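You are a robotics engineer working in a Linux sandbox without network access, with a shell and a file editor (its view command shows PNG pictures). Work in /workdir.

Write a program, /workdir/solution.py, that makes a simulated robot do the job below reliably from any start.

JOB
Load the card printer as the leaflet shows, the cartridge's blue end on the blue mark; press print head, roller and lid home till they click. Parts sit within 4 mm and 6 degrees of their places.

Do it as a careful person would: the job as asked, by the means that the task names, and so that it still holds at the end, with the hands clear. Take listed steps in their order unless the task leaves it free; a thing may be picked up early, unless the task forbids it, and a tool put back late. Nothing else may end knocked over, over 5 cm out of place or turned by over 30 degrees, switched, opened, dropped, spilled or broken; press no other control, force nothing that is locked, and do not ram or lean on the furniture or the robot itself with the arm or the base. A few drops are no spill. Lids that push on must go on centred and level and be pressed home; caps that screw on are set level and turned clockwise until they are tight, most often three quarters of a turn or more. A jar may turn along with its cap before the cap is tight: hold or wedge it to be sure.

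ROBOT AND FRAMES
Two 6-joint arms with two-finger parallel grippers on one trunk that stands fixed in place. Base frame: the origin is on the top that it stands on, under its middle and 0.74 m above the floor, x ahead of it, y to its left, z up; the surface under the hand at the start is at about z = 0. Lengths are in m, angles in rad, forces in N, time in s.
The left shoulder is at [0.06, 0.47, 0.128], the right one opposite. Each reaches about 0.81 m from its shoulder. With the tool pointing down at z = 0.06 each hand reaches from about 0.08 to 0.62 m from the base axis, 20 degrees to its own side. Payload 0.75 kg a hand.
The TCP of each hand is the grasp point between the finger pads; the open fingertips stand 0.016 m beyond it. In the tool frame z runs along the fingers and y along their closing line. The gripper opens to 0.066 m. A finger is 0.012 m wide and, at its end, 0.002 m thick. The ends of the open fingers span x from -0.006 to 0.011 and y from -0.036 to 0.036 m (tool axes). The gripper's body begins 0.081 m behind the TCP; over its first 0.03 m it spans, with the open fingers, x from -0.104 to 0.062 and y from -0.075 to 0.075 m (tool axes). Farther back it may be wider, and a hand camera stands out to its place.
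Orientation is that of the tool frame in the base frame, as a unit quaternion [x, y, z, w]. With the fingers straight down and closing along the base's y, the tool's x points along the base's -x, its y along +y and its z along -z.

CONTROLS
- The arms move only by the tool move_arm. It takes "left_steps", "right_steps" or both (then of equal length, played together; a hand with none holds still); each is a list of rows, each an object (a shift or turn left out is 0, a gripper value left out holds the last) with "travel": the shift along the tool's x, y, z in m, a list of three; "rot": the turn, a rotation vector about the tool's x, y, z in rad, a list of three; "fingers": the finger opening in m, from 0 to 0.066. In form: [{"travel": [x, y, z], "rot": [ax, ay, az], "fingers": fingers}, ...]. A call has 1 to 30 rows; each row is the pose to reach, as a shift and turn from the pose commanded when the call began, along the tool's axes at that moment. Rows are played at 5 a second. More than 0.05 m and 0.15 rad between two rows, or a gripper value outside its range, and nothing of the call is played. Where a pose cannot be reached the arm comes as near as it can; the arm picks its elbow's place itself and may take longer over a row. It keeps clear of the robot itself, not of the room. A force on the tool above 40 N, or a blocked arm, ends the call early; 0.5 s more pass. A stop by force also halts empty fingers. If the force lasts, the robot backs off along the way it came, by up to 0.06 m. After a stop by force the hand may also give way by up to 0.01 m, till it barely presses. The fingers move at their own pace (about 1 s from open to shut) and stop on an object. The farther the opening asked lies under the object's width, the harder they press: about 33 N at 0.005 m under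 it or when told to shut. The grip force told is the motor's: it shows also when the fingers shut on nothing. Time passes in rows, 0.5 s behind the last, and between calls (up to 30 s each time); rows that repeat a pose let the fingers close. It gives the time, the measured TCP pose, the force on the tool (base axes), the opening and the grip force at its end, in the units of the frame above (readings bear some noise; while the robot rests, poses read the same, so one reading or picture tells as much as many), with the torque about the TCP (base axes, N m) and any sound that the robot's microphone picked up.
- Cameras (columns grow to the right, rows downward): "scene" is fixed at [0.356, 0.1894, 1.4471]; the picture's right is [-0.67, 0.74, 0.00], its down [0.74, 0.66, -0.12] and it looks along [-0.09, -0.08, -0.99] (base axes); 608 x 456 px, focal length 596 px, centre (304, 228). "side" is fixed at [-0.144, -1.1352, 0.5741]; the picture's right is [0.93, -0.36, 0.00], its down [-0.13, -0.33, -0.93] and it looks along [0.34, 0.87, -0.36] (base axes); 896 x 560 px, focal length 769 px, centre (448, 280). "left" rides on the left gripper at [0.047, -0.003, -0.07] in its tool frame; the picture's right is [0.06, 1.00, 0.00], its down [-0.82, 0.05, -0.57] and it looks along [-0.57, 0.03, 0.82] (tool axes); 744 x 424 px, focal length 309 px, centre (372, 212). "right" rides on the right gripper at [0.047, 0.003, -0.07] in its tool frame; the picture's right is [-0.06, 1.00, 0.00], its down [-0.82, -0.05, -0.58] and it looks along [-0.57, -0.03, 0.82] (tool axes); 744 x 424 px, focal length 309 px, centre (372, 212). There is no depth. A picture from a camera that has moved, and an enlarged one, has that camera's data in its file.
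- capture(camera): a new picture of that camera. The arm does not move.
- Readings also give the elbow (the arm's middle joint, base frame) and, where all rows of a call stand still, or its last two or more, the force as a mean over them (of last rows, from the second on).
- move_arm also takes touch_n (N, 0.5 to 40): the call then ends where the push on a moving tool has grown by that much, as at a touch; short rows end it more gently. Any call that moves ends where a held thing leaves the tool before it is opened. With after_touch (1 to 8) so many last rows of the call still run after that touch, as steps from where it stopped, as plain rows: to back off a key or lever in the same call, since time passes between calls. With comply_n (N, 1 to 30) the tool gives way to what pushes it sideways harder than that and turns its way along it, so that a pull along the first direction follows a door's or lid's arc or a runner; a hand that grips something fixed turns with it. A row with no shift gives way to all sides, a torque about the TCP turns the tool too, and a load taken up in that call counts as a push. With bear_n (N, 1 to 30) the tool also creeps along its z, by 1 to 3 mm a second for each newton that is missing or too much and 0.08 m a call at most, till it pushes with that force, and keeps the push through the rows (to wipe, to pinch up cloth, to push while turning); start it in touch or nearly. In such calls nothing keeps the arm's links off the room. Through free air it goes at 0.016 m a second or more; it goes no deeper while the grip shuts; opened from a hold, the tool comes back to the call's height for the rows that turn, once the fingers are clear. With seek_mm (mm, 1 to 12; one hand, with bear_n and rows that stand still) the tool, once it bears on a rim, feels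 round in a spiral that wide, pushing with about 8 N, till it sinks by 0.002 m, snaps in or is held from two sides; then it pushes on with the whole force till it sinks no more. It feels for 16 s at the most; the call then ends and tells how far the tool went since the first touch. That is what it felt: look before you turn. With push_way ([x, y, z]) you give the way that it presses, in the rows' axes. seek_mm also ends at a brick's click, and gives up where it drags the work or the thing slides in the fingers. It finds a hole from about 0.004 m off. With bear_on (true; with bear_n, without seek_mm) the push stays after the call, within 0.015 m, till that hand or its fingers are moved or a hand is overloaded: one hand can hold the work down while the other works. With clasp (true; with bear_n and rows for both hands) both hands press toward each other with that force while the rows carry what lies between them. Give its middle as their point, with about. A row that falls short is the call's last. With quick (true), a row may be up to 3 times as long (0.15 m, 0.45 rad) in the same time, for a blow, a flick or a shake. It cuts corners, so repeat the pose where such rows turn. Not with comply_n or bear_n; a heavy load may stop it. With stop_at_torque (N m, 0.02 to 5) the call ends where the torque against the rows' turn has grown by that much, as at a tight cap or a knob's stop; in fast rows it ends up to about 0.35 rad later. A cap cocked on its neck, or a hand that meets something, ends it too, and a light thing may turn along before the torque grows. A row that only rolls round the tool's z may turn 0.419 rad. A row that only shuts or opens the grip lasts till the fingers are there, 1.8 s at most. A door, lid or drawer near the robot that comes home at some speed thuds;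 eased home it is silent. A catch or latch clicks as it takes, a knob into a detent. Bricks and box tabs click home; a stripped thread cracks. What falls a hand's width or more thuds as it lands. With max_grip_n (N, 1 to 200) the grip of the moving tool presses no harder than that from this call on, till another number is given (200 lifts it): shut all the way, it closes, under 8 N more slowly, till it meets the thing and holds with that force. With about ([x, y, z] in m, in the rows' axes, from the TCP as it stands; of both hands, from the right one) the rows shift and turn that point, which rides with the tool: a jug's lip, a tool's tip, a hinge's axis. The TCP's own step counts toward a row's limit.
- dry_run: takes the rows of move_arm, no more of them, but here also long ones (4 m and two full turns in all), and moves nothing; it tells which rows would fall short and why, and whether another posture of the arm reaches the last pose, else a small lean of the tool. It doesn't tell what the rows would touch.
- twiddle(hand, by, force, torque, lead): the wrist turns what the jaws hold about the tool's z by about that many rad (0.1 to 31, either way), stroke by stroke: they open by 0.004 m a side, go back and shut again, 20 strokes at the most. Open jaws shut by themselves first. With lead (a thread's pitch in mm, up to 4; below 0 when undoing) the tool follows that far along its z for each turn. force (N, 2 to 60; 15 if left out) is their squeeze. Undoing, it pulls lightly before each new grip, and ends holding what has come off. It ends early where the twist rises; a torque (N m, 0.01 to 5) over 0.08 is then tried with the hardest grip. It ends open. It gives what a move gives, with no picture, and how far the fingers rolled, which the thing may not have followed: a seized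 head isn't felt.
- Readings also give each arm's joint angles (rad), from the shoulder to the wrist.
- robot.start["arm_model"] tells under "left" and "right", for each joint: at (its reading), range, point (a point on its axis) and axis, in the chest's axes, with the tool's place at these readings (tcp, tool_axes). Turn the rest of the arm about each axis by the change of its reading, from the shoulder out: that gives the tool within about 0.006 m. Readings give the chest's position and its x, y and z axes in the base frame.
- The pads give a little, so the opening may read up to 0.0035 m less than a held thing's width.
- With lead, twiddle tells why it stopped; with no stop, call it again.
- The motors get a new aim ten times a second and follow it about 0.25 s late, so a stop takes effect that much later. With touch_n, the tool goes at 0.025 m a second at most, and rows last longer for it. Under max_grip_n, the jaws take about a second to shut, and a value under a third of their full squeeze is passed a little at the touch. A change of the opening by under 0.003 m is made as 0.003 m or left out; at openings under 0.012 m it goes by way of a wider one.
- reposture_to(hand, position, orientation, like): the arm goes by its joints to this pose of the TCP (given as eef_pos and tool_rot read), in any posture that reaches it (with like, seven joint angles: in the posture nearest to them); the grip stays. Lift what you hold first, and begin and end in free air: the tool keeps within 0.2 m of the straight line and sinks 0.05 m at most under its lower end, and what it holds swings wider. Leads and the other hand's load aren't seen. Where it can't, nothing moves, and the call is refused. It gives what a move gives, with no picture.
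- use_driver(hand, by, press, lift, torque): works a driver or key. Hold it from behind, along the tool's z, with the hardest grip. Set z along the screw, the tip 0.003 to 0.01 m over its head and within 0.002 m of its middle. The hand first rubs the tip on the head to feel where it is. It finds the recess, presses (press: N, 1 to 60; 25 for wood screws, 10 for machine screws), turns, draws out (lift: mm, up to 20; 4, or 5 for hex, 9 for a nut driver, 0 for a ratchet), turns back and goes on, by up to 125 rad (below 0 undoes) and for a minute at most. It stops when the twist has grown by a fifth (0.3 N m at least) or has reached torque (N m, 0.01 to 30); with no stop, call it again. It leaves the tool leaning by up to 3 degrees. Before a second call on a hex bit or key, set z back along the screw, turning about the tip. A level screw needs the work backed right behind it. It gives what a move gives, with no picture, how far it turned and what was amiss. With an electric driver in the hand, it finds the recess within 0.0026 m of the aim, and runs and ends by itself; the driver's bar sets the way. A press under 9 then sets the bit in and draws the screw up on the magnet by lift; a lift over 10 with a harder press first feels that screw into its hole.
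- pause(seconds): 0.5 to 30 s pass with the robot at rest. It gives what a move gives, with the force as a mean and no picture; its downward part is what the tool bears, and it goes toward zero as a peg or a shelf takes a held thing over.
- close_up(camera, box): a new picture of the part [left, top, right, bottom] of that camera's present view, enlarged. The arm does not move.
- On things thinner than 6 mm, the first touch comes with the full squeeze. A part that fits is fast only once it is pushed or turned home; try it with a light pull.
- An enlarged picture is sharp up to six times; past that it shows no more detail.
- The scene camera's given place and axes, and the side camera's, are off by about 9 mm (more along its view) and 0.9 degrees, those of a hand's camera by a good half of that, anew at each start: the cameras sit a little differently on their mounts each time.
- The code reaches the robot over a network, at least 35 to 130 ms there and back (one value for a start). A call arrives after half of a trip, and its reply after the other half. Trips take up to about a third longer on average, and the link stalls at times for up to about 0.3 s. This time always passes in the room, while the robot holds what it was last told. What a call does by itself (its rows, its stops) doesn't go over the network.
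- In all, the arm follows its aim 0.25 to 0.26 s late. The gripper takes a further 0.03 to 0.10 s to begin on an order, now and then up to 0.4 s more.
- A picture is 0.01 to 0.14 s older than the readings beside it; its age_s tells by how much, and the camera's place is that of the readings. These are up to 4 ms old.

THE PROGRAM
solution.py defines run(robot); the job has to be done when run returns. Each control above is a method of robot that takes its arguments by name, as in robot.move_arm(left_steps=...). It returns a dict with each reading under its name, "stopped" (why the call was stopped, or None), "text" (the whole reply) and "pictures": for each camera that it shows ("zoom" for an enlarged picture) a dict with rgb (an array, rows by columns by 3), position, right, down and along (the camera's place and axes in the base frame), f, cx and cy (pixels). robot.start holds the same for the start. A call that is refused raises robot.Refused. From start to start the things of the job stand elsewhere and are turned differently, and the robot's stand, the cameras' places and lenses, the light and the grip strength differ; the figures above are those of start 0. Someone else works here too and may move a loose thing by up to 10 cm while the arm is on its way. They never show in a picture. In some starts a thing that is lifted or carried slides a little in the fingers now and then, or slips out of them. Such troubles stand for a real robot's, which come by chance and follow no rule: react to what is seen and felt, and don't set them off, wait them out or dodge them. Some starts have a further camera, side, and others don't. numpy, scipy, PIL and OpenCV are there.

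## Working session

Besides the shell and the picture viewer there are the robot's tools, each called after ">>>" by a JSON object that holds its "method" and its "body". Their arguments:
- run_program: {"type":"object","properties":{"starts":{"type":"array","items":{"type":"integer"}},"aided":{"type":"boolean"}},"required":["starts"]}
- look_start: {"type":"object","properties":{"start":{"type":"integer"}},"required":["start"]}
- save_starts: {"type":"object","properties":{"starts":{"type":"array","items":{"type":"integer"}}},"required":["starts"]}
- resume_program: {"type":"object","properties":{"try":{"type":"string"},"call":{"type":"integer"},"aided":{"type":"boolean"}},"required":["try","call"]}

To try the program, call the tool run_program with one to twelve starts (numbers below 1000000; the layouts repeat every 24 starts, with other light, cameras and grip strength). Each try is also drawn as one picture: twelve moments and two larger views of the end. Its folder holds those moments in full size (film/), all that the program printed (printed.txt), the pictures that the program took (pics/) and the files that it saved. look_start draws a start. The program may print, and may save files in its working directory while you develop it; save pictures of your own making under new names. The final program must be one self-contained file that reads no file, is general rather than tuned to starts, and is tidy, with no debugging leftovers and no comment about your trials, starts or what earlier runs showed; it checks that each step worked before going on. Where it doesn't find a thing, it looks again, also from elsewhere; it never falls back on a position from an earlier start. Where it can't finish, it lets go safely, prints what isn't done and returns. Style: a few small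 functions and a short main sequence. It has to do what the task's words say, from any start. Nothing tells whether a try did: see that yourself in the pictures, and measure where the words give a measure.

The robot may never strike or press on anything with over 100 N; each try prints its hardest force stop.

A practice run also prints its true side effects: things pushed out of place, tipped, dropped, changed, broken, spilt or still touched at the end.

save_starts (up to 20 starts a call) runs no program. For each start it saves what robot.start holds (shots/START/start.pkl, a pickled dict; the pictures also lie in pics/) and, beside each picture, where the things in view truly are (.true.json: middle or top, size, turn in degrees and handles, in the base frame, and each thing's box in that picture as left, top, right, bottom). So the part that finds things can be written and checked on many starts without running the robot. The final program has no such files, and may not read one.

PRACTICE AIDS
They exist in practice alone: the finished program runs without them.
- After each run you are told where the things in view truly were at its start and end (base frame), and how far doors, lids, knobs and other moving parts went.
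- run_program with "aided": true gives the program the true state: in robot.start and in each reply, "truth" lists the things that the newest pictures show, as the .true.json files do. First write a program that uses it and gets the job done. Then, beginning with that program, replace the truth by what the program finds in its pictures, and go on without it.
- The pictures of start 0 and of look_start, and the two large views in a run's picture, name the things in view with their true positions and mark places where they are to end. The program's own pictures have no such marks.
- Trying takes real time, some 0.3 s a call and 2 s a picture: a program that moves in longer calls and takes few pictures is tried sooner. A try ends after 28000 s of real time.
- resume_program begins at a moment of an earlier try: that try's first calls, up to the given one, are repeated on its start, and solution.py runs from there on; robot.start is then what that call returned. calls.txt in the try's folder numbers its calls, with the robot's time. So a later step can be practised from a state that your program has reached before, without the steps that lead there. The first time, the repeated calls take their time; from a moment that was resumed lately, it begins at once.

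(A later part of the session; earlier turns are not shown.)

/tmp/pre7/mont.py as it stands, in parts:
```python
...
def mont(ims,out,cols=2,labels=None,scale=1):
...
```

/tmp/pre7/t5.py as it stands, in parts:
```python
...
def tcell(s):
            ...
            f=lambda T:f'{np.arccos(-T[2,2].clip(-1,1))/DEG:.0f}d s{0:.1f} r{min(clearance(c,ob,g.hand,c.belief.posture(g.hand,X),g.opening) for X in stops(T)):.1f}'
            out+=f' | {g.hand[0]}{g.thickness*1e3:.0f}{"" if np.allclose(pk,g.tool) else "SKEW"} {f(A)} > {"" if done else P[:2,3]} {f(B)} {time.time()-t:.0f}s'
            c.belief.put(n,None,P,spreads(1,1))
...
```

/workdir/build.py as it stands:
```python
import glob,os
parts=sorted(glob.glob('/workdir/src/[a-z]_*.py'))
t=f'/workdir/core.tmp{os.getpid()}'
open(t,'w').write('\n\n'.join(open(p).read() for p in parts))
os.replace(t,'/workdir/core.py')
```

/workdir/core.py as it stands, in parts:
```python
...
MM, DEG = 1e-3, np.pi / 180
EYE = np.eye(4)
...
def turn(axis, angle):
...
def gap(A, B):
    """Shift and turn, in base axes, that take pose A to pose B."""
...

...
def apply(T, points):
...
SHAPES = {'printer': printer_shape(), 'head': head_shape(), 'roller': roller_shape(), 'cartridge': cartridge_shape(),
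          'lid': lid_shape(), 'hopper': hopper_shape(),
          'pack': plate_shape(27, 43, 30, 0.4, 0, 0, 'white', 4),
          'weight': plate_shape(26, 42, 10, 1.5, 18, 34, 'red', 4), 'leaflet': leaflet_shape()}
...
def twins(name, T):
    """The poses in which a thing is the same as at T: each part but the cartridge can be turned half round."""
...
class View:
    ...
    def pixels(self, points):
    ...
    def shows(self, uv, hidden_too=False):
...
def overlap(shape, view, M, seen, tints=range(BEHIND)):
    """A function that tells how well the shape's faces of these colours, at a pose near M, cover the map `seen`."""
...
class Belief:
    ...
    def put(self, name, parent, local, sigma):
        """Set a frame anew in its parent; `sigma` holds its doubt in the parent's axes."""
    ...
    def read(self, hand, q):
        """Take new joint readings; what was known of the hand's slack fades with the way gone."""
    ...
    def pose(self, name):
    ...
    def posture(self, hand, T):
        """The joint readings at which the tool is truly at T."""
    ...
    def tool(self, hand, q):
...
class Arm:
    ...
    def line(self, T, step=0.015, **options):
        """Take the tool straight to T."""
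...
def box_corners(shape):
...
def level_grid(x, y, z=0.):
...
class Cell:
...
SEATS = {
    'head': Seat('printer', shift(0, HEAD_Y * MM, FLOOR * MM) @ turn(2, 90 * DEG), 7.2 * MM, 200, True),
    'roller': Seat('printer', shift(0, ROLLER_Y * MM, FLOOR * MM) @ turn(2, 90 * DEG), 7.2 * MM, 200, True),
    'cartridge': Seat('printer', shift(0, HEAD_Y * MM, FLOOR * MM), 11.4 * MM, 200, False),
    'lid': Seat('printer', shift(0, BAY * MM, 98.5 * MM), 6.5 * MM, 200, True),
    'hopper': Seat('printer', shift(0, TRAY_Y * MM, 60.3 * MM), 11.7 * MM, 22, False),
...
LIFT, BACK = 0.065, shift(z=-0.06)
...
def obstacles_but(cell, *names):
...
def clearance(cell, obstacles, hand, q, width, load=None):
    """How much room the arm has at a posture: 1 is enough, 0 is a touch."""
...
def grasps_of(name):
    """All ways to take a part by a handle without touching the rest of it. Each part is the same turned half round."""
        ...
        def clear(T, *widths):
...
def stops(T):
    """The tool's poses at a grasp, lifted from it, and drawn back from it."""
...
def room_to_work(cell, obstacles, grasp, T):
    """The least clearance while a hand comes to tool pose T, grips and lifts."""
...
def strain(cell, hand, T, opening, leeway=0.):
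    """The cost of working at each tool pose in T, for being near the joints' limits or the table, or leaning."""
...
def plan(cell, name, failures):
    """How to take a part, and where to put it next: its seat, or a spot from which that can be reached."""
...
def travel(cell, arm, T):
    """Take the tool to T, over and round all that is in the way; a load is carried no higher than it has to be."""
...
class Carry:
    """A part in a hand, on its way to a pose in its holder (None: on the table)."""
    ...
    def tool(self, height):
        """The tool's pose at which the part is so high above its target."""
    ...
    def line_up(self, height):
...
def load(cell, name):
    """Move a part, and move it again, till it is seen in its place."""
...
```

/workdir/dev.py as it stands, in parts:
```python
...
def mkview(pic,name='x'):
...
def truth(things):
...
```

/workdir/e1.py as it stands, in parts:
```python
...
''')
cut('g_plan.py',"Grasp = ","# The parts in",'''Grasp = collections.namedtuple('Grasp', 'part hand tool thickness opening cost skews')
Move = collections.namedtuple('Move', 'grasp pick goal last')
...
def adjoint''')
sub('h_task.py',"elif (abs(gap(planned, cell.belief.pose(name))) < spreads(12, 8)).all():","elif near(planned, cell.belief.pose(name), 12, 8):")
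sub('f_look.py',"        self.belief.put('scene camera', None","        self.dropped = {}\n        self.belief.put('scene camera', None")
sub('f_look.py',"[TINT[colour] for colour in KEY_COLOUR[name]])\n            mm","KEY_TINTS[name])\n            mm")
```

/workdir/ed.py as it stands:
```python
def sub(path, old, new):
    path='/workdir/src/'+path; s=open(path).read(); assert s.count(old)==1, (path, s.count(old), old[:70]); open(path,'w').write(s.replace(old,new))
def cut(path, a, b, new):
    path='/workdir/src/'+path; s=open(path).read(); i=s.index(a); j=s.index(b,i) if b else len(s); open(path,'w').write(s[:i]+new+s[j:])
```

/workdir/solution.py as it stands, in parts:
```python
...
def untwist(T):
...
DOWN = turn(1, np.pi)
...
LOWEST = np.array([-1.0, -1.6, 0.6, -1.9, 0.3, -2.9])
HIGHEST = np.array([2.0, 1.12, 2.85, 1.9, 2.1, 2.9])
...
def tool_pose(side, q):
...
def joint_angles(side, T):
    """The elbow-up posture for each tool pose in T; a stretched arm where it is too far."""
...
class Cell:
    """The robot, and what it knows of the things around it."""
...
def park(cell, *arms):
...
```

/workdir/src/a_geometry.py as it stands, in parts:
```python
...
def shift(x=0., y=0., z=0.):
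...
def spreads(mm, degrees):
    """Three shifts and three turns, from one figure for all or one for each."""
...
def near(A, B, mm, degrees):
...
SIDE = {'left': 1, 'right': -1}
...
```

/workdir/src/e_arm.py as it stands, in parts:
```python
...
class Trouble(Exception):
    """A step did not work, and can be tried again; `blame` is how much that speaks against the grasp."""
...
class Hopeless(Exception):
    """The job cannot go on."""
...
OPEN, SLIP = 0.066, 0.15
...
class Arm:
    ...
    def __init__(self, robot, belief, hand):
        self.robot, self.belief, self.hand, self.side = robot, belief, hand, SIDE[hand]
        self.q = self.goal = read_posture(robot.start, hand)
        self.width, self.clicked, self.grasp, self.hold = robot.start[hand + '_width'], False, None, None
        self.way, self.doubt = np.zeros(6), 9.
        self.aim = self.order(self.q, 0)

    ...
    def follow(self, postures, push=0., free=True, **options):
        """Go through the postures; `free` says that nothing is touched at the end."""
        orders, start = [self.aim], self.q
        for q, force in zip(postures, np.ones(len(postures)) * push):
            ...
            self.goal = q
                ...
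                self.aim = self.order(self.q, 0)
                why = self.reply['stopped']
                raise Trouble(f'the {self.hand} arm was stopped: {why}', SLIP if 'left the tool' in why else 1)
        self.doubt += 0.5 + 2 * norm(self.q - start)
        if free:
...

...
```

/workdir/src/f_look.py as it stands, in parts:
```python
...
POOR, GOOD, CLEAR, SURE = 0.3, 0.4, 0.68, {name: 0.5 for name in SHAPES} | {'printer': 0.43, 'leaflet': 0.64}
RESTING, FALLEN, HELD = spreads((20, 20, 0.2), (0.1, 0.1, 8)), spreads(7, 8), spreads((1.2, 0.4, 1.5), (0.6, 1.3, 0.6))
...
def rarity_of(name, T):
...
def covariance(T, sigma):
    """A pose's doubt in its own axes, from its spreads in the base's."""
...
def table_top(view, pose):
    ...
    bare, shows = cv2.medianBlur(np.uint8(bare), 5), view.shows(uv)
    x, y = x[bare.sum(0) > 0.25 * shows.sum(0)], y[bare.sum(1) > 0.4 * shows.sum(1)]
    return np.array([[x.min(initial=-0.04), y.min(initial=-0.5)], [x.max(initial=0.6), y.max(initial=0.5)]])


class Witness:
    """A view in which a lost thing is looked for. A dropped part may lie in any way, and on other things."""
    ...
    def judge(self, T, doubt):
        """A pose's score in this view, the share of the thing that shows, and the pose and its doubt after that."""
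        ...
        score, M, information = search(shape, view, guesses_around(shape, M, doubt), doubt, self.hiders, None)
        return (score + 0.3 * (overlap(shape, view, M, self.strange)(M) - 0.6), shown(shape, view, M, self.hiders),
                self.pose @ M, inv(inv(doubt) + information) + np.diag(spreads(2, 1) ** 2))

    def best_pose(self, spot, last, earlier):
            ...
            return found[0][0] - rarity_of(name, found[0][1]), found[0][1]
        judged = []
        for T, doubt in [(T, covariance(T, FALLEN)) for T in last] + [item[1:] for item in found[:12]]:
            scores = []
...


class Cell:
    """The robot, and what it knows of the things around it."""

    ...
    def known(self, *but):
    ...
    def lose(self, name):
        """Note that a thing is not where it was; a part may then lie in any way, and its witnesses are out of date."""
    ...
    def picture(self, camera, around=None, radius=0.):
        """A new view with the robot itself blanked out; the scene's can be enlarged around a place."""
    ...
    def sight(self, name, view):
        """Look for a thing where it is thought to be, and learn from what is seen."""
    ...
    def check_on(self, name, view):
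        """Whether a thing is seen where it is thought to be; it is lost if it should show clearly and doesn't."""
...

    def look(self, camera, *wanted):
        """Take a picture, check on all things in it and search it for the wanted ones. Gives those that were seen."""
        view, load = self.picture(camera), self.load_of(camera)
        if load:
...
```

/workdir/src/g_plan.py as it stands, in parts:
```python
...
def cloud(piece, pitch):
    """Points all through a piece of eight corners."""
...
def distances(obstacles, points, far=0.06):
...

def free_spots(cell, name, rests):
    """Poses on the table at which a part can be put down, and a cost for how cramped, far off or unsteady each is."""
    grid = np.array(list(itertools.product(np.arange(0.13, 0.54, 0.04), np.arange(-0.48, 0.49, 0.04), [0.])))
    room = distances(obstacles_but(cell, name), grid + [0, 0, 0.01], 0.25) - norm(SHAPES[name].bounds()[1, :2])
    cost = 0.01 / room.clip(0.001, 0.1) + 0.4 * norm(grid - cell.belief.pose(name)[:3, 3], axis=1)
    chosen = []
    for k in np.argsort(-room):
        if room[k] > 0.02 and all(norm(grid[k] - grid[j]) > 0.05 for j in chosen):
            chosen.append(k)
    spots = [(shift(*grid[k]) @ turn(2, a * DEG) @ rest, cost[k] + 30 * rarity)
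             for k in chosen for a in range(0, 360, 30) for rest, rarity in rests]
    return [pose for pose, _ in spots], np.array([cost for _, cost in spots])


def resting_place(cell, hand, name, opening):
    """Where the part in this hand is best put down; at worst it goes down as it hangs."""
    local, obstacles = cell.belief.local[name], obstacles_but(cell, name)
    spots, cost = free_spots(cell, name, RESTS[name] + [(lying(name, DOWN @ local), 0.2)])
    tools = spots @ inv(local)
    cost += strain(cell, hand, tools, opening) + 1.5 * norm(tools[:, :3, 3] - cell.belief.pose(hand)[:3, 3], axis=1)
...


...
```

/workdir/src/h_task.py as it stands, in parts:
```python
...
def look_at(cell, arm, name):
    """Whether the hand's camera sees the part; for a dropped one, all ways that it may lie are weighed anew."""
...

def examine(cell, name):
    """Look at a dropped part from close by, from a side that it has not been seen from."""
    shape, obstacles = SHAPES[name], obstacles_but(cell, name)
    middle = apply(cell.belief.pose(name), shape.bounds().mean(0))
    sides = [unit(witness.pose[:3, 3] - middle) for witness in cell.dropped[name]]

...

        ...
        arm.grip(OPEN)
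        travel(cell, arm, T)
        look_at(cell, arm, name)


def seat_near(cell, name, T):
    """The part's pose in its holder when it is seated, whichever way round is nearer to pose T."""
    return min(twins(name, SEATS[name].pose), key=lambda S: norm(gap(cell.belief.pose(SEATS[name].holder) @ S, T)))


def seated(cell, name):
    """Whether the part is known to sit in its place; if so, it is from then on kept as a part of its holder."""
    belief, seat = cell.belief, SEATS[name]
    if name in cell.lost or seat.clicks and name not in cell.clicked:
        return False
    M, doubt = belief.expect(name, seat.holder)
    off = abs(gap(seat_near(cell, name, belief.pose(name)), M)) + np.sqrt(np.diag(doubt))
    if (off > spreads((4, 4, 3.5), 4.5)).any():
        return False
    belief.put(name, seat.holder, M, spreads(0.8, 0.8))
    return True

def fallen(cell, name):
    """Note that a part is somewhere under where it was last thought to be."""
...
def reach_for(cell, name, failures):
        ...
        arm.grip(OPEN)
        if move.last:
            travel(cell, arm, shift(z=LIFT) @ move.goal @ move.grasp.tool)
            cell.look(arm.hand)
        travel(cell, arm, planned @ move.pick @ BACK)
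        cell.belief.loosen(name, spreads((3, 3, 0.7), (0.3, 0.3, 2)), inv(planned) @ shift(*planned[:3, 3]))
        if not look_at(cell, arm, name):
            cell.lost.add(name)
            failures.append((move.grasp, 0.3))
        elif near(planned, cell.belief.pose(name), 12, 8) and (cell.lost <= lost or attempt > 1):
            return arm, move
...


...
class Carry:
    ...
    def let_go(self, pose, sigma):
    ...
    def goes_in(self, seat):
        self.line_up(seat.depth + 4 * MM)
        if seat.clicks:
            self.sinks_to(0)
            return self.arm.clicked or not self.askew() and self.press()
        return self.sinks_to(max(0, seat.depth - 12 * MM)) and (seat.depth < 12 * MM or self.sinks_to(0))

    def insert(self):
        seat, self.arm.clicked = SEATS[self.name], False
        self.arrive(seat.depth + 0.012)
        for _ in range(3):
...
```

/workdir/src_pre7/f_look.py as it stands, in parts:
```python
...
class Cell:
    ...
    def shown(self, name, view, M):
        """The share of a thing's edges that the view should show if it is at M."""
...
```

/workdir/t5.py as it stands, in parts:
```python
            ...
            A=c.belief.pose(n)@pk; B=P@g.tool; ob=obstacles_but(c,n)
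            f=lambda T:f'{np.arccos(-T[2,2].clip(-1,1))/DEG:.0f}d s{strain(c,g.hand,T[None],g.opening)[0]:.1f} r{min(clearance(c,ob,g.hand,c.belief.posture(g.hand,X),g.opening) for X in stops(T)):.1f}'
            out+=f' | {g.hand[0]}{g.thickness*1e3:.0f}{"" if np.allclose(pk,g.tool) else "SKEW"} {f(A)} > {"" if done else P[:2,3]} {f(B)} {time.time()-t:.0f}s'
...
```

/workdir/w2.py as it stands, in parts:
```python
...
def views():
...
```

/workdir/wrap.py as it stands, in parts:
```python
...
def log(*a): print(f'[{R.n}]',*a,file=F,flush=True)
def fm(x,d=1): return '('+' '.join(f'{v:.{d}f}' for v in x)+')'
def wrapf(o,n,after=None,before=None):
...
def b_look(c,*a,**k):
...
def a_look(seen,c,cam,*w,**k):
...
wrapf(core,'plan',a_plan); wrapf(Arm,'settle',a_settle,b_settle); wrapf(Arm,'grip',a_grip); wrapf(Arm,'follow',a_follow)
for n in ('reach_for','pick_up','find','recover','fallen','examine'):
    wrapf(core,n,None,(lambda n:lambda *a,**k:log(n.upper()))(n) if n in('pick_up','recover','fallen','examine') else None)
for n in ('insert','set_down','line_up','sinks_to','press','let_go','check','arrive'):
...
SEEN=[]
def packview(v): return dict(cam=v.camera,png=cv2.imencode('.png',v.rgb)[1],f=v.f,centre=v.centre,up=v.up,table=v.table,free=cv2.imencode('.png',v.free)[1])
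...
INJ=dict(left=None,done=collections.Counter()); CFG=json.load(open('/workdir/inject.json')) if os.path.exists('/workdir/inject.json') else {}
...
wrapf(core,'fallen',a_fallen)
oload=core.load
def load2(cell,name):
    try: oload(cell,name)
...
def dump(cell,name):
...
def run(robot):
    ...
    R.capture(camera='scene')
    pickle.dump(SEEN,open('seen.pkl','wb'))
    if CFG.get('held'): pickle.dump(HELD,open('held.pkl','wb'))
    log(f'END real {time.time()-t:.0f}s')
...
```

```bash
cd /workdir; python3 - <<'E'
from ed import *
sub('f_look.py','0.25 * shows.sum(0)], y[bare.sum(1) > 0.4 * shows.sum(1)]','0.25 * shows.sum(0)], y[bare.sum(1) > 0.3 * shows.sum(1)]')
sub('f_look.py','''        return (score + 0.3 * (overlap(shape, view, M, self.strange)(M) - 0.6), shown(shape, view, M, self.hiders),
                self.pose @ M, inv(inv(doubt) + information) + np.diag(spreads(2, 1) ** 2))
''','''        if self.dropped:
            score += 0.3 * (overlap(shape, view, M, self.strange)(M) - 0.6)
        doubt = inv(inv(doubt) + information) + np.diag(spreads(2, 1) ** 2)
        return score, shown(shape, view, M, self.hiders), self.pose @ M, doubt
''')
cut('f_look.py','''        judged = []
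''','class Cell:','''        starts = [(T, covariance(T, FALLEN)) for T in last] + [item[1:] for item in found[:12]]
        judged = [testimony([self] + earlier[-3:], T, doubt) for T, doubt in starts]
        return max(((score - rarity_of(name, T), T) for score, T in judged), key=lambda item: item[0])


def testimony(witnesses, T, doubt):
    """The best pose near T by all these views, and its mean score; a view counts by how much of the thing it shows."""
    scores = []
    for witness in witnesses:
        score, share, T, doubt = witness.judge(T, doubt)
        scores.append((score, share))
    scores, shares = np.transpose(scores)
    return scores @ shares / max(shares.sum(), 0.7) * min(1, shares[0] / 0.25), T


''')
sub('f_look.py','''    def look(self, camera, *wanted):
''','''    def witness(self, hand, name):
        """A new view of a part, in which only the things around it have been checked on."""
        view = self.picture(hand)
        for other in self.known(name):
            self.check_on(other, view)
        return Witness(self, name, view)

    def look(self, camera, *wanted):
''')
sub('h_task.py','''def examine(cell, name):
    """Look at a dropped part from close by, from a side that it has not been seen from."""
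''','''def draw_near(cell, name, witnesses):
    """Bring a hand's camera close to a part, on another side than these views. Gives its arm, if one gets there."""
''')
sub('h_task.py','for witness in cell.dropped[name]]','for witness in witnesses]')
sub('h_task.py','''        travel(cell, arm, T)
        look_at(cell, arm, name)

''','''        travel(cell, arm, T)
        return arm


def confirm(cell, arm, name):
    """Look from two sides at a part that was let go in its place. It is lost if a pose nearby fits it better."""
    witnesses = [cell.witness(arm.hand, name)]
    if arm := draw_near(cell, name, witnesses):
        witnesses.append(cell.witness(arm.hand, name))
    seat = cell.belief.pose(name)
    score, _ = testimony(witnesses[::-1], seat, covariance(seat, spreads(1.5, 1.5)))
    rivals = [testimony(witnesses[::order], seat, covariance(seat, 1.5 * FALLEN)) for order in (1, -1)]
    best, T = max(rivals, key=lambda item: item[0])
    if score > GOOD and (best < score + 0.03 or near(T, seat, 4, 4.5)):
        cell.sight(name, witnesses[-1].view)
    else:
        cell.belief.put(name, None, T, FALLEN)
        cell.lose(name)

''')
sub('h_task.py','''        examine(cell, name)
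''','''        if arm := draw_near(cell, name, cell.dropped[name]):
            look_at(cell, arm, name)
''')
sub('h_task.py','''        if seat.clicks:
            self.cell.clicked.add(self.name)
        self.let_go(self.goal, spreads(0.6, 0.6) if seat.clicks else spreads(1.5, 2))
        if self.name not in self.cell.look(self.arm.hand) and not seat.clicks:
            fallen(self.cell, self.name)
''','''        if seat.clicks:
            self.cell.clicked.add(self.name)
            self.let_go(self.goal, spreads(0.6, 0.6))
            self.cell.look(self.arm.hand)
        else:
            self.let_go(self.goal, spreads(1.5, 2))
            confirm(self.cell, self.arm, self.name)
''')
sub('h_task.py','''        if move.last:
            travel(cell, arm, shift(z=LIFT) @ move.goal @ move.grasp.tool)
            cell.look(arm.hand)
        travel(cell, arm, planned @ move.pick @ BACK)
''','''        try:
            if move.last:
                travel(cell, arm, shift(z=LIFT) @ move.goal @ move.grasp.tool)
                cell.look(arm.hand)
            travel(cell, arm, planned @ move.pick @ BACK)
        except Trouble:
            failures.append((move.grasp, 4))
            continue
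''')
sub('e_arm.py','''        self.way, self.doubt = np.zeros(6), 9.
        self.aim''','''        self.way, self.doubt, self.bumps = np.zeros(6), 9., 0
        self.aim''')
sub('e_arm.py','''                why = self.reply['stopped']
                raise Trouble(f'the {self.hand} arm was stopped: {why}', SLIP if 'left the tool' in why else 1)
''','''                why = f'the {self.hand} arm was stopped: {self.reply["stopped"]}'
                if 'left the tool' in why:
                    raise Trouble(why, SLIP)
                self.bumps += free
                raise Trouble(why) if self.bumps < 6 else Hopeless(why)
''')
E
grep -n "def near" -A4 src/a_geometry.py; grep -n "def gap" -A5 src/a_geometry.py; grep -h "TEXT" runs/0{18,19,2,3}*/trace.txt | sed 's/^\[[0-9]*\] *//' | sed 's/[0-9.]\+/N/g' | cut -c1-170 | sort | uniq -c | sort -rn | head -20
```

```text
62:def near(A, B, mm, degrees):
63-    return (abs(gap(A, B)) < spreads(mm, degrees)).all()
64-
65-
66-def adjoint(T):
44:def gap(A, B):
45-    """Shift and turn, in base axes, that take pose A to pose B."""
46-    return np.r_[B[:3, 3] - A[:3, 3], untwist(B @ inv(A))[3:]]
47-
48-
49-def moved(T, x):
    135 TEXT  ['heard: snap']
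     15 TEXT  ['heard: thud']
     14 TEXT  ["left hand out of reach, approached as far as the arm can: row N (row N: the arm would meet the robot's body; short by N m and N rad)"]
      9 TEXT stopped in row N (right hand): the held thing left the tool; the commanded pose is now the meas []
      9 TEXT stopped in row N (left hand): the force on the tool passed its limit at N N (the readings are  []
      6 TEXT stopped in row N (left hand): the held thing left the tool; the commanded pose is now the measu []
      2 TEXT stopped in row N (right hand): the held thing left the tool; the commanded pose is now the meas ['heard: thud']
      1 TEXT stopped in row N (left hand): the held thing left the tool; the commanded pose is now the meas []
      1 TEXT stopped in row N (left hand): the held thing left the tool; the commanded pose is now the meas ['heard: thud']
```

```bash
cd /workdir; python3 - <<'E'
s=open('wrap.py').read()
s=s.replace("'fallen','examine'):","'fallen','draw_near'):").replace("'fallen','examine') else","'fallen','draw_near') else")
s=s.replace("oload=core.load\n",'''# ---- seat check
CF=[]; TEST=[]
def b_wit(c,*a): b_look(c)
def a_wit(w,c,hand,n): a_look(set(),c,hand); CF.append(dict(name=n,k=K[0],view=packview(w.view),C=w.pose,poses={m:c.belief.pose(m) for m in c.known()},lost=set(c.lost),true=R.all.get(n),holder=R.all.get(SEATS[n].holder)))
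wrapf(Cell,'witness',a_wit,b_wit)
def a_test(r,W,T,d):
    if not W[0].dropped: TEST.append(f'{r[0]:.2f}'+fm(gap(T,r[1])*U,0))
wrapf(core,'testimony',a_test)
def a_conf(r,c,a,n):
    t,h=R.all[n],R.all[SEATS[n].holder]; H=truth([h])[SEATS[n].holder]; H=shift(*H[:2,3]) if SEATS[n].holder=='printer' else H
    log('CONFIRM',n,'LOST' if n in c.lost else 'ok',*TEST,'true',fm((np.array(t['centre'])-apply(H@SEATS[n].pose,np.array([0,0,t['size'][2]/2])))*1e3,0),t['yaw'],t['tilt']); TEST.clear()
wrapf(core,'confirm',a_conf)
ogoes=Carry.goes_in
def goes2(c,seat):
    if seat.clicks or INJ['done']['mis'+c.name]>=CFG.get('mismax',1) or random.random()>=CFG.get('mis',{}).get(c.name,0): return ogoes(c,seat)
    INJ['done']['mis'+c.name]+=1; a=random.uniform(0,6.3); r=random.uniform(5,12)*MM; c.aside=shift(r*np.cos(a),r*np.sin(a)); log('INJECT aside',fm(c.aside[:2,3]*1e3))
    c.line_up(seat.depth+4*MM); c.arm.line(c.tool(seat.depth-2*MM),3*MM,free=False); return True
Carry.goes_in=goes2
oload=core.load
''')
s=s.replace("    pickle.dump(SEEN,open('seen.pkl','wb'))\n","    pickle.dump(SEEN,open('seen.pkl','wb')); pickle.dump(CF,open('confirm.pkl','wb'))\n")
open('wrap.py','w').write(s)
s=open('t5.py').read()
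E
cat > t16.py <<'E'
from t5 import *
for s in map(int,sys.argv[1:]):
    c=tcell(s); c.top[1,0]=c.belief.pose('printer')[0,3]+.39; print('START',s)
    for n,seat in SEATS.items():
        out=f'  {n:9s}'
        for i in range(5):
            m=plan(c,n,[])
            if not m: out+=' FAIL'; break
            g,pk,P,done=m; A=c.belief.pose(n)@pk; B=P@g.tool; ob=obstacles_but(c,n)
            f=lambda T:f'{np.arccos(-T[2,2].clip(-1,1))/DEG:.0f}d s{strain(c,g.hand,T[None],g.opening)[0]:.1f} r{min(clearance(c,ob,g.hand,c.belief.posture(g.hand,X),g.opening) for X in stops(T)):.1f}'
            out+=f' | {g.hand[0]}{g.thickness*1e3:.0f}{"" if np.allclose(pk,g.tool) else "SKEW"} {f(A)} > {"" if done else P[:2,3]} {f(B)}'
            c.belief.put(n,None,P,spreads(1,1))
            if done: break
        c.belief.put(n,None,c.belief.pose(seat.holder)@seat.pose,spreads(1,1))
        print(out,flush=True)
E
export OMP_NUM_THREADS=1; python3 t16.py 23 0 > a.txt & sleep 3; python3 t16.py 21 3 > b.txt; wait; cat a.txt b.txt
```

```text
START 23
  head      | r14 10d s0.0 r0.6 > [ 0.25 -0.32] 10d s0.2 r1.8 | r28 40d s0.5 r0.8 > [ 0.25 -0.32] 50d s0.9 r1.9 | r12 10d s0.0 r1.7 >  10d s0.2 r0.8
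  roller    | l28 10d s0.1 r1.6 > [0.37 0.36] 10d s0.0 r2.0 | l28 50d s0.8 r2.0 > [0.37 0.36] 40d s0.5 r2.0 | l28 20d s0.1 r2.0 >  20d s0.2 r2.0
  cartridge | l12 0d s0.0 r2.0 >  0d s0.1 r2.0
  lid       | r12 10d s0.0 r2.0 >  10d s0.1 r1.7
  hopper    | r3 10d s0.2 r2.0 >  10d s0.0 r2.0
  pack      FAIL
  weight    | l36 10d s0.1 r2.0 > [0.13 0.2 ] 10d s0.0 r1.2 | r12 30d s0.9 r0.7 >  30d s0.3 r1.0
START 0
  head      | l60 0d s0.0 r0.7 > [0.41 0.48] 0d s0.0 r2.0 | l28 50d s0.8 r2.0 > [0.41 0.48] 40d s0.5 r2.0 | l12 0d s0.0 r2.0 >  0d s0.0 r0.9
  roller    | l28 0d s0.0 r1.3 > [0.53 0.36] 0d s0.0 r2.0 | l28 50d s0.8 r2.0 > [0.53 0.44] 40d s0.5 r2.0 | l28 10d s0.0 r2.0 >  10d s0.2 r2.0
  cartridge | l12 0d s0.0 r2.0 >  0d s0.0 r2.0
  lid       | r12 20d s0.1 r1.6 >  20d s0.4 r1.7
  hopper    | r3 0d s0.0 r1.1 >  0d s0.0 r2.0
  pack      | l54 10d s0.1 r2.0 > [0.13 0.08] 10d s0.0 r1.1 | r54 0d s0.8 r0.9 >  0d s0.0 r0.7
  weight    | l36 10d s0.0 r2.0 > [ 0.13 -0.  ] 10d s0.1 r0.9 | r36 10d s0.0 r0.9 >  10d s0.0 r1.3
START 21
  head      | l29 0d s0.0 r1.8 > [0.17 0.24] 0d s0.1 r1.1 | l28 40d s0.5 r1.4 > [0.13 0.2 ] 50d s0.8 r1.2 | l12 0d s0.0 r1.0 >  0d s0.0 r0.9
  roller    | l28 40d s0.6 r1.5 > [0.13 0.24] 50d s0.9 r1.3 | l28 20d s0.2 r2.0 >  20d s0.2 r2.0
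  cartridge | l12 10d s0.0 r2.0 >  10d s0.0 r2.0
  lid       | r12 10d s0.0 r2.0 >  10d s0.1 r1.7
  hopper    | r3 10d s0.2 r2.0 >  10d s0.0 r2.0
  pack      | l54 10d s0.2 r1.7 > [0.13 0.24] 10d s0.1 r1.6 | r54 40d s2.1 r0.7 > [ 0.37 -0.44] 40d s0.5 r2.0 | r54 0d s0.0 r2.0 >  0d s0.0 r0.7
  weight    | l12 0d s0.0 r2.0 > [0.13 0.2 ] 0d s0.0 r1.6 | r12 30d s0.9 r0.7 >  30d s0.3 r1.0
START 3
  head      | l28 50d s1.5 r0.8 > [0.13 0.2 ] 40d s0.5 r1.0 | l12 0d s0.0 r2.0 >  0d s0.0 r0.9
  roller    | l28 50d s0.8 r2.0 > [0.33 0.48] 40d s0.5 r2.0 | l28 10d s0.0 r2.0 >  10d s0.1 r2.0
  cartridge | l34 0d s0.1 r2.0 >  0d s0.0 r2.0
  lid       | r12 40d s0.5 r2.0 > [0.13 0.2 ] 40d s0.6 r1.0 | l12 10d s0.0 r2.0 >  10d s0.0 r1.5
  hopper    | r3 0d s0.0 r1.9 >  0d s0.0 r2.0
  pack      | l54 0d s0.0 r2.0 > [ 0.17 -0.  ] 0d s0.0 r2.0 | r54 0d s0.0 r1.9 >  0d s0.0 r0.7
  weight    | l36 0d s0.8 r0.3 > [ 0.17 -0.  ] 0d s0.0 r1.9 | r12 10d s0.0 r1.1 >  10d s0.0 r1.3
```

```bash
cd /workdir; python3 - <<'E'
from ed import *
cut('g_plan.py','def free_spots(cell, name, rests):','def resting_place(','''def free_spots(cell, name, rests):
    """Poses on the table at which a part can be put down, and a cost for how cramped, far off or unsteady each is."""
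    pitch, low = 0.005, np.array([-0.2, -0.7, 0.01])
    ground = low + pitch * np.moveaxis(np.mgrid[:200, :280, :1], 0, -1)[:, :, 0]
    free = distances(obstacles_but(cell, name), ground.reshape(-1, 3), 0.15).reshape(ground.shape[:2])
    free = np.minimum(free, np.minimum(ground[..., :2] - cell.top[0], cell.top[1] - ground[..., :2]).min(2))
    grid, spots = level_grid(np.arange(0.07, 0.54, 0.02), np.arange(-0.48, 0.49, 0.02)).reshape(-1, 3), []
    way = norm(grid - cell.belief.pose(name)[:3, 3], axis=1)
    for (rest, rarity), a in itertools.product(rests, range(0, 360 // len(twins(name, EYE)), 30)):
        T = turn(2, a * DEG) @ rest
        under = np.round((grid[:, None] + apply(T, cloud(box_corners(SHAPES[name]), 0.04)) - low) / pitch).astype(int)
        room = free[under[..., 0], under[..., 1]].min(1)
        while room[k := room.argmax()] > 0.02:
            spots.append((shift(*grid[k]) @ T, 0.012 / min(room[k], 0.12) + 0.4 * way[k] + 30 * rarity))
            room[norm(grid - grid[k], axis=1) < 0.05] = 0
    return [pose for pose, _ in spots], np.array([cost for _, cost in spots])


''')
E
sed -i 's/m=plan(c,n,\[\])/t=time.time(); m=plan(c,n,[])/; s/ {f(B)}.$/ {f(B)} {time.time()-t:.0f}s\x27/' t16.py
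export OMP_NUM_THREADS=1; python3 t16.py 23 0 > a.txt & sleep 3; python3 t16.py 21 3 > b.txt; wait; cat a.txt b.txt
```

```text
START 23
  head      | r14 10d s0.0 r0.6 > [ 0.27 -0.48] 10d s0.6 r2.0 20s | r28 40d s0.5 r0.8 > [ 0.25 -0.34] 50d s0.9 r1.6 5s | r12 10d s0.1 r1.7 >  10d s0.2 r0.8 1s
  roller    | l28 10d s0.1 r1.6 > [0.39 0.34] 10d s0.0 r2.0 8s | l28 50d s0.8 r2.0 > [0.45 0.38] 40d s0.5 r2.0 3s | l28 20d s0.1 r2.0 >  20d s0.2 r2.0 1s
  cartridge | l12 0d s0.0 r2.0 >  0d s0.1 r2.0 3s
  lid       | r12 10d s0.0 r2.0 >  10d s0.1 r1.7 3s
  hopper    | r3 10d s0.2 r2.0 >  10d s0.0 r2.0 3s
  pack      | l54 20d s0.2 r1.8 > [ 0.07 -0.16] 20d s1.4 r0.3 13s | r54 0d s0.0 r1.9 >  0d s0.0 r0.7 6s
  weight    | l12 30d s0.6 r2.0 > [ 0.13 -0.2 ] 30d s0.9 r0.7 41s | r12 0d s0.0 r1.1 >  0d s0.0 r1.5 1s
START 0
  head      | l60 0d s0.0 r0.7 > [0.41 0.46] 0d s0.0 r2.0 10s | l28 40d s0.5 r2.0 > [0.43 0.48] 50d s0.8 r1.9 2s | l12 0d s0.0 r2.0 >  0d s0.0 r0.9 1s
  roller    | l28 0d s0.0 r1.3 > [0.53 0.44] 0d s0.0 r2.0 3s | l28 50d s0.8 r2.0 > [0.51 0.46] 40d s0.5 r1.2 2s | l28 10d s0.0 r2.0 >  10d s0.2 r2.0 1s
  cartridge | l12 0d s0.0 r2.0 >  0d s0.0 r2.0 1s
  lid       | r12 20d s0.1 r1.6 >  20d s0.4 r1.7 1s
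  hopper    | r3 0d s0.0 r1.1 >  0d s0.0 r2.0 1s
  pack      | l54 10d s0.1 r2.0 > [ 0.13 -0.1 ] 10d s0.3 r0.8 4s | r54 0d s0.0 r0.9 >  0d s0.0 r0.7 6s
  weight    | l12 20d s0.2 r2.0 > [ 0.13 -0.1 ] 20d s0.1 r1.2 16s | r36 0d s0.0 r1.7 >  0d s0.0 r1.5 1s
START 21
  head      | l29 0d s0.0 r1.4 > [0.39 0.44] 0d s0.0 r2.0 13s | l28 50d s0.8 r2.0 > [0.37 0.46] 40d s0.5 r1.0 1s | l12 0d s0.0 r2.0 >  0d s0.0 r0.9 1s
  roller    | l28 40d s0.6 r1.5 > [0.37 0.46] 50d s0.8 r1.8 8s | l28 20d s0.1 r2.0 >  20d s0.2 r2.0 1s
  cartridge | l12 10d s0.0 r2.0 >  10d s0.0 r2.0 3s
  lid       | r12 10d s0.0 r2.0 >  10d s0.1 r1.7 2s
  hopper    | r3 10d s0.2 r2.0 >  10d s0.0 r2.0 2s
  pack      | l54 10d s0.2 r1.7 > [0.25 0.26] 10d s0.0 r2.0 19s | l54 40d s0.5 r2.0 > [ 0.07 -0.22] 40d s2.0 r0.7 13s | r54 0d s0.1 r1.9 >  0d s0.0 r0.7 4s
  weight    | l36 30d s0.3 r2.0 > [ 0.07 -0.18] 30d s1.0 r0.4 32s | r36 0d s0.0 r1.9 >  0d s0.0 r1.5 1s
START 3
  head      | l28 50d s1.5 r0.8 > [0.11 0.2 ] 40d s0.5 r2.0 3s | l12 0d s0.0 r2.0 >  0d s0.0 r0.9 2s
  roller    | l28 50d s0.8 r2.0 > [0.33 0.48] 40d s0.5 r2.0 3s | l28 10d s0.0 r2.0 >  10d s0.1 r2.0 1s
  cartridge | l34 0d s0.1 r2.0 >  0d s0.0 r2.0 1s
  lid       | r12 30d s0.3 r2.0 > [0.17 0.14] 30d s0.3 r1.9 1s | l12 10d s0.0 r2.0 >  10d s0.0 r1.5 1s
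  hopper    | r3 0d s0.0 r1.9 >  0d s0.0 r2.0 1s
  pack      | l54 0d s0.0 r2.0 > [0.17 0.02] 0d s0.0 r2.0 4s | r54 0d s0.0 r1.9 >  0d s0.0 r0.7 6s
  weight    | l36 0d s0.8 r0.3 > [0.17 0.02] 0d s0.0 r1.9 14s | r12 10d s0.0 r1.4 >  10d s0.0 r1.3 1s
```

```bash
cd /workdir; sed -n 70,150p src/a_geometry.py; cat > t17.py <<'E'
from t5 import *
s=int(sys.argv[1]); name=sys.argv[2]
c=tcell(s); c.top[1,0]=c.belief.pose('printer')[0,3]+.39
for n,seat in SEATS.items():
    if n==name: break
    c.belief.put(n,None,c.belief.pose(seat.holder)@seat.pose,spreads(1,1))
ob=obstacles_but(c,name); G=grasps_of(name); pts=cloud(box_corners(SHAPES[name]),.02)
print('     '+' '.join(f'{x:11.2f}' for x in np.arange(.07,.2,.02)))
for y in np.arange(.28,-.29,-.04):
    row=''
    for x in np.arange(.07,.2,.02):
        best=(99,)
        for a in range(0,180,30):
            P=shift(x,y)@turn(2,a*DEG)
            if distances(ob,apply(P,pts)+[0,0,.002]).min()<.012: continue
            tot=0; rs=[]
            for h in SIDE:
                g=[g for g in G if g.hand==h and g.cost<.5]; T=np.array([P@k.tool for k in g]); st=strain(c,h,T,g[0].opening); b=(99,0)
                for k in np.argsort(st)[:6]:
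                    if st[k]<b[0]:
                        r=room_to_work(c,ob,g[k],T[k])
                        if r>.25: b=min(b,(st[k]+3*max(0,1-r)**2,r))
                tot+=b[0]; rs.append(b[1])
            best=min(best,(tot,a,min(rs)))
        row+=f' {best[0]:4.1f}/{best[1]:3d}/{min(9,int(best[2]*10))} ' if best[0]<99 else '           .'
    print(f'{y:5.2f}',row)
E
export OMP_NUM_THREADS=1; python3 t17.py 23 pack > a.txt & sleep 3; python3 t17.py 23 weight > b.txt; wait; cat a.txt b.txt
```

```text
def apply(T, points):
    return points @ T[:3, :3].T + T[:3, 3]


def unit(v):
    return v / (norm(v, axis=-1, keepdims=True) + 1e-12)


SIDE = {'left': 1, 'right': -1}
DOWN = turn(1, np.pi)
FLANGE = shift(0.1997) @ turn(1, np.pi / 2)
LOWEST = np.array([-1.0, -1.6, 0.6, -1.9, 0.3, -2.9])
HIGHEST = np.array([2.0, 1.12, 2.85, 1.9, 2.1, 2.9])


def links(side, q):
    steps = (shift(0.06, 0.47 * side, 0.128) @ turn(2, -side * q[0]), turn(1, q[1]),
             shift(0.06, 0, 0.3) @ turn(1, q[2] - np.pi / 2), shift(0.2) @ turn(0, -side * q[3]),
             shift(0.1) @ turn(1, q[4]), turn(0, -side * q[5]), FLANGE)
    return list(itertools.accumulate(steps, np.matmul))


def tool_pose(side, q):
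    return links(side, q)[-1]


def jacobian(side, q):
    """How the joints shift and turn the tool, in base axes about the base's origin."""
    frames = links(side, q)
    axes = np.array([F[:3, k] * (1 if k == 1 else -side) for F, k in zip(frames, (2, 1, 1, 0, 1, 0))])
    return np.vstack([np.cross([F[:3, 3] for F in frames[:6]], axes).T, axes.T])


def joint_angles(side, T):
    """The elbow-up posture for each tool pose in T; a stretched arm where it is too far."""
    F = np.moveaxis(T @ inv(FLANGE), (-2, -1), (0, 1))
    x, y, z = F[0, 3] - 0.06, F[1, 3] - 0.47 * side, F[2, 3] - 0.128
    upper, crook = np.hypot(0.06, 0.3), np.arctan2(0.06, 0.3)
    bend = np.arccos(np.clip((x * x + y * y + z * z - upper ** 2 - 0.09) / (0.6 * upper), -1, 1))
    waist, elbow = np.arctan2(y, x), bend + crook
    shoulder = np.arctan2(np.hypot(x, y), z) - np.arctan2(0.3 * np.sin(bend), upper + 0.3 * np.cos(bend)) - crook
    out, across = np.cos(waist) * F[0] + np.sin(waist) * F[1], np.cos(waist) * F[1] - np.sin(waist) * F[0]
    c, s = np.sin(shoulder + elbow), -np.cos(shoulder + elbow)
    along, up = c * out - s * F[2], s * out + c * F[2]
    return np.stack([-side * waist, shoulder, elbow, -side * np.arctan2(across[0], -up[0]),
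                     np.arccos(np.clip(along[0], -1, 1)), -side * np.arctan2(along[1], along[2])], -1)


def corners(x, y, z):
    return MM * np.array(list(itertools.product(x, y, z)), float)


def wedge(*ends):
    """Eight corners of a piece of finger from its two ends: z, x and y of the inner side, x and y of the outer."""
    return MM * np.array([(x, y, z) for z, *sides in ends for xs, y in (sides[:2], sides[2:]) for x in xs])


PAD = shift(3.5 * MM, 0, 13 * MM)
KNUCKLE, ROOT = (-36, (-20, 27), 5, (-12, 19), 24.5), (-52, (-25, 32), 2, (-17, 24), 27)
FINGER = [wedge((15.7, (-1.5, 8.5), 0, (-1.5, 8.5), 2), KNUCKLE), wedge(KNUCKLE, ROOT),
          wedge(ROOT, (-78, (-25, 30), 2, (-17, 22), 27))]
FINGER_IN_VIEW = FINGER[:2] + [corners((-25, 24), (14, 36), (-80, -42))]
HAND = [corners((-21, 21), (-75, 75), (-106, -78)), corners((20, 63), (-15, 15), (-102, -77)),
        corners((-112, -20), (-28, 28), (-145, -93)), corners((-32, 32), (-38, 38), (-230, -100))]
LIMBS = [(0, corners((-75, 75), (-75, 75), (-128, 25))), (1, corners((-25, 45), (-30, 30), (0, 325))),
         (2, corners((-30, 290), (-35, 35), (-28, 28)))]


def finger_pieces(width, pieces=FINGER):
    return [(piece + [0, width / 2, 0]) * [1, g, 1] for piece in pieces for g in (-1, 1)]


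def arm_pieces(side, q, width):
    """The whole arm as convex pieces of eight corners."""
    frames = links(side, q)
    return ([apply(frames[-1], piece) for piece in finger_pieces(width) + HAND]
            + [apply(frames[i], piece) for i, piece in LIMBS])
            0.07        0.09        0.11        0.13        0.15        0.17        0.19
 0.28            .           .           .           .           .           .           .
 0.24            .           .  3.0/  0/4   2.4/  0/6            .           .           .
 0.20   1.1/ 30/7            .  2.1/  0/4   2.1/  0/4            .           .           .
 0.16            .  1.3/ 30/4            .           .           .           .           .
 0.12            .           .           .           .           .           .           .
 0.08            .           .           .           .           .           .           .
 0.04            .           .           .           .           .           .           .
 0.00            .           .           .           .           .           .           .
-0.04            .           .           .           .           .           .           .
-0.08            .           .           .           .           .           .           .
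-0.12            .           .           .           .           .           .           .
-0.16            .  1.3/150/4            .           .           .           .           .
-0.20   1.1/150/7            .  2.1/  0/4            .           .           .           .
-0.24            .           .  3.0/  0/4            .           .           .           .
-0.28            .           .           .           .           .           .           .
            0.07        0.09        0.11        0.13        0.15        0.17        0.19
 0.28            .           .  4.5/  0/4            .           .           .           .
 0.24   4.6/ 30/2            .  2.3/  0/4   2.3/  0/7            .           .           .
 0.20   0.9/ 30/7            .  1.7/  0/4   1.1/  0/7   3.0/ 90/3            .           .
 0.16            .  0.7/120/7            .           .           .           .           .
 0.12            .           .           .           .           .           .           .
 0.08            .           .           .           .           .           .           .
 0.04            .           .           .           .           .           .           .
 0.00            .           .           .           .           .           .           .
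-0.04            .           .           .           .           .           .           .
-0.08            .           .           .           .           .           .           .
-0.12            .           .           .           .           .           .           .
-0.16            .  0.7/ 60/7            .           .           .           .           .
-0.20   0.9/150/7            .  1.7/  0/4   1.1/  0/7            .           .           .
-0.24   4.6/150/2            .  2.3/  0/4   2.3/  0/7            .           .           .
-0.28            .           .  4.5/  0/4            .           .           .           .
```

```bash
cd /workdir; cat probe_dry.py | head -50; cat > t18.py <<'E'
from dev import *
ims=[]
for S in (21,3):
    st=pickle.load(open(f'shots/{S}/start.pkl','rb')); v=mkview(st['pictures']['side']); im=(255*(v.rgb/255.)**.7).astype('uint8')
    for p in v.pixels(apply(inv(v.pose),np.array([(x,y,z) for x in (-.048,.048) for y in (-.05,.05) for z in np.arange(0,.46,.03)]))): cv2.circle(im,tuple(p.astype(int)),1,(255,0,255),-1)
    u=int(v.pixels(apply(inv(v.pose),np.array([0,0,.2])))[0]); u=min(max(u,190),700); ims.append(cv2.resize(im[:,u-190:u+190],None,fx=1.6,fy=1.6))
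mont(ims,'v.png',2)
E
python3 t18.py
```

```text
from dev import *
def run(robot):
    cell=Cell(robot); park(cell,*cell.arms.values()); rng=np.random.default_rng(0); out=[]
    for hand in ('left','right'):
        arm=cell.arms[hand]; side=SIDE[hand]; n=0
        while n<(700 if hand=='left' else 200):
            r=rng.uniform(.11,.24); a=rng.uniform(-115,40)*DEG*side; z=rng.choice([.02,.03,.03,.09])
            T=shift(.06+r*np.cos(a),.47*side+r*np.sin(a),z)@turn(2,rng.uniform(-np.pi,np.pi))@turn(1,rng.choice([0,0,10,20,30,50])*DEG*rng.choice([-1,1]))@DOWN
            q=joint_angles(side,T)
            if (q<LOWEST).any() or (q>HIGHEST).any(): continue
            n+=1; qa=joint_angles(side,shift(z=.1)@T)
            back=inv(tool_pose(side,arm.aim)); path=list(np.linspace(arm.aim,qa,7)[1:])+[q]
            rows=[dict(travel=list(x[:3]),rot=list(x[3:])) for x in (untwist(back@tool_pose(side,p)) for p in path)]
            try: a=robot.dry_run(**{hand+'_steps':rows}); t=a['text']
            except robot.Refused as e: t='REFUSED '+str(e)
            if n<3: print(a.keys(),t[:600])
            out.append((hand,q,t))
    pickle.dump(out,open('dry.pkl','wb'))
```

View /workdir/v.png

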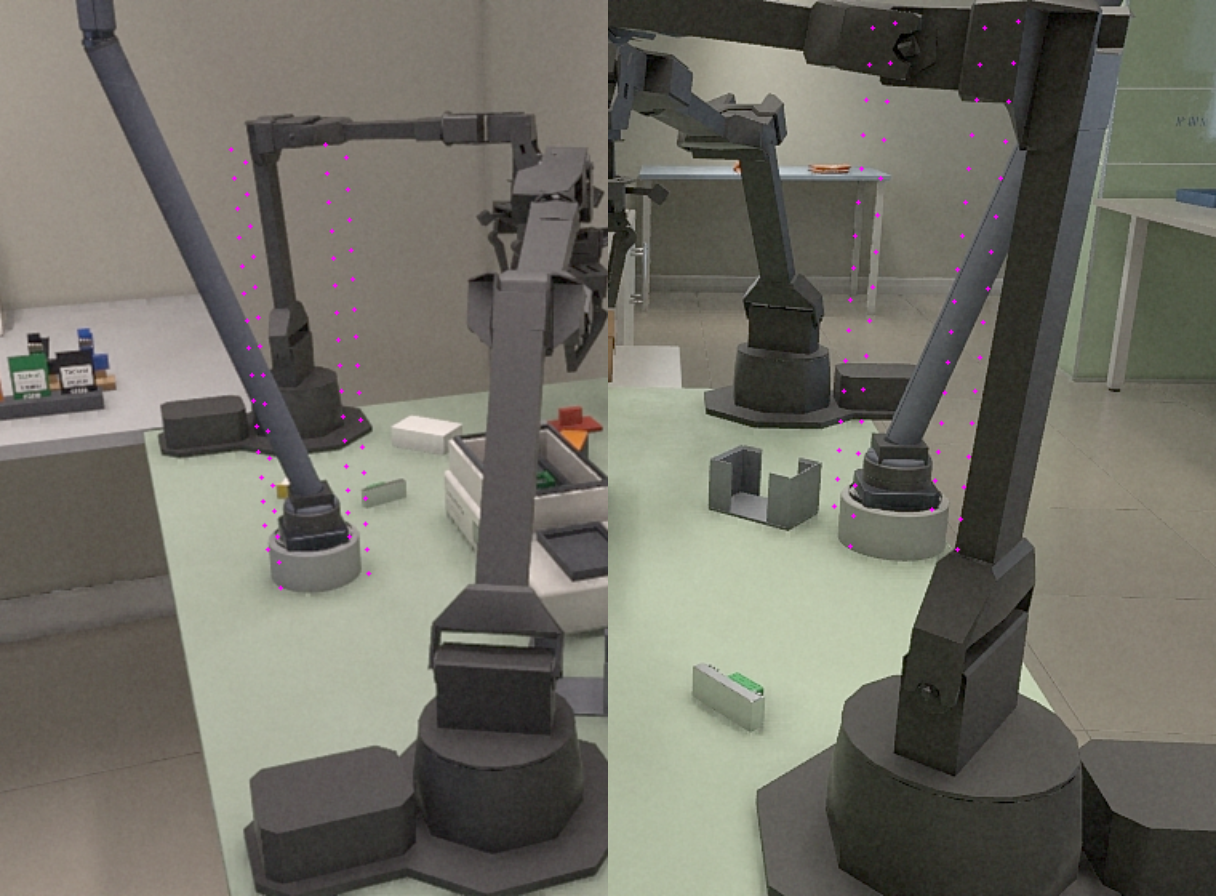

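```bash
cd /workdir; cat > t18.py <<'E'
from dev import *
import glob
ims=[]
for d in sorted(glob.glob('shots/*'),key=lambda d:int(d[6:])):
    st=pickle.load(open(f'{d}/start.pkl','rb'))
    if 'side' not in st['pictures'] or len(ims)>=24: continue
    v=mkview(st['pictures']['side']); im=(255*(v.rgb/255.)**.7).astype('uint8')
    for p in v.pixels(apply(inv(v.pose),np.array([(-.47*max(0,z-.075),0,z) for z in np.arange(0,.56,.025)]))): cv2.circle(im,tuple(p.astype(int)),2,(255,0,255),-1)
    u=int(v.pixels(apply(inv(v.pose),np.array([-.08,0,.2])))[0]); u=min(max(u,150),740); ims.append(im[:,u-150:u+150])
mont(ims,'v.png',8,scale=.62)
E
python3 t18.py
cat > probe_post.py <<'E'
from dev import *
def run(robot):
    cell=Cell(robot); park(cell,*cell.arms.values()); rng=np.random.default_rng(0); out=[]
    for hand in ('left',):
        arm=cell.arms[hand]; side=SIDE[hand]; n=0
        while n<700:
            T=shift(rng.uniform(-.06,.16),rng.uniform(-.24,.12),rng.choice([.02,.02,.08,.15,.25]))@turn(2,rng.uniform(-np.pi,np.pi))@turn(1,rng.choice([0,0,10,20,30,40])*DEG*rng.choice([-1,1]))@DOWN
            q=joint_angles(side,T)
            if (q<LOWEST).any() or (q>HIGHEST).any(): continue
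            n+=1; qa=q.copy(); qa[0]-=.5
            back=inv(tool_pose(side,arm.aim)); path=list(np.linspace(arm.aim,qa,7)[1:])+[q]
            rows=[dict(travel=list(x[:3]),rot=list(x[3:])) for x in (untwist(back@tool_pose(side,p)) for p in path)]
            try: a=robot.dry_run(**{hand+'_steps':rows}); t=a['text']
            except robot.Refused as e: t='REFUSED '+str(e)
            out.append((hand,q,t))
    pickle.dump(out,open('dry.pkl','wb'))
E
printf "import sys; sys.path.insert(0,'/workdir')\nfrom probe_post import run\n" > solution.py
```

```text
(no output)
```

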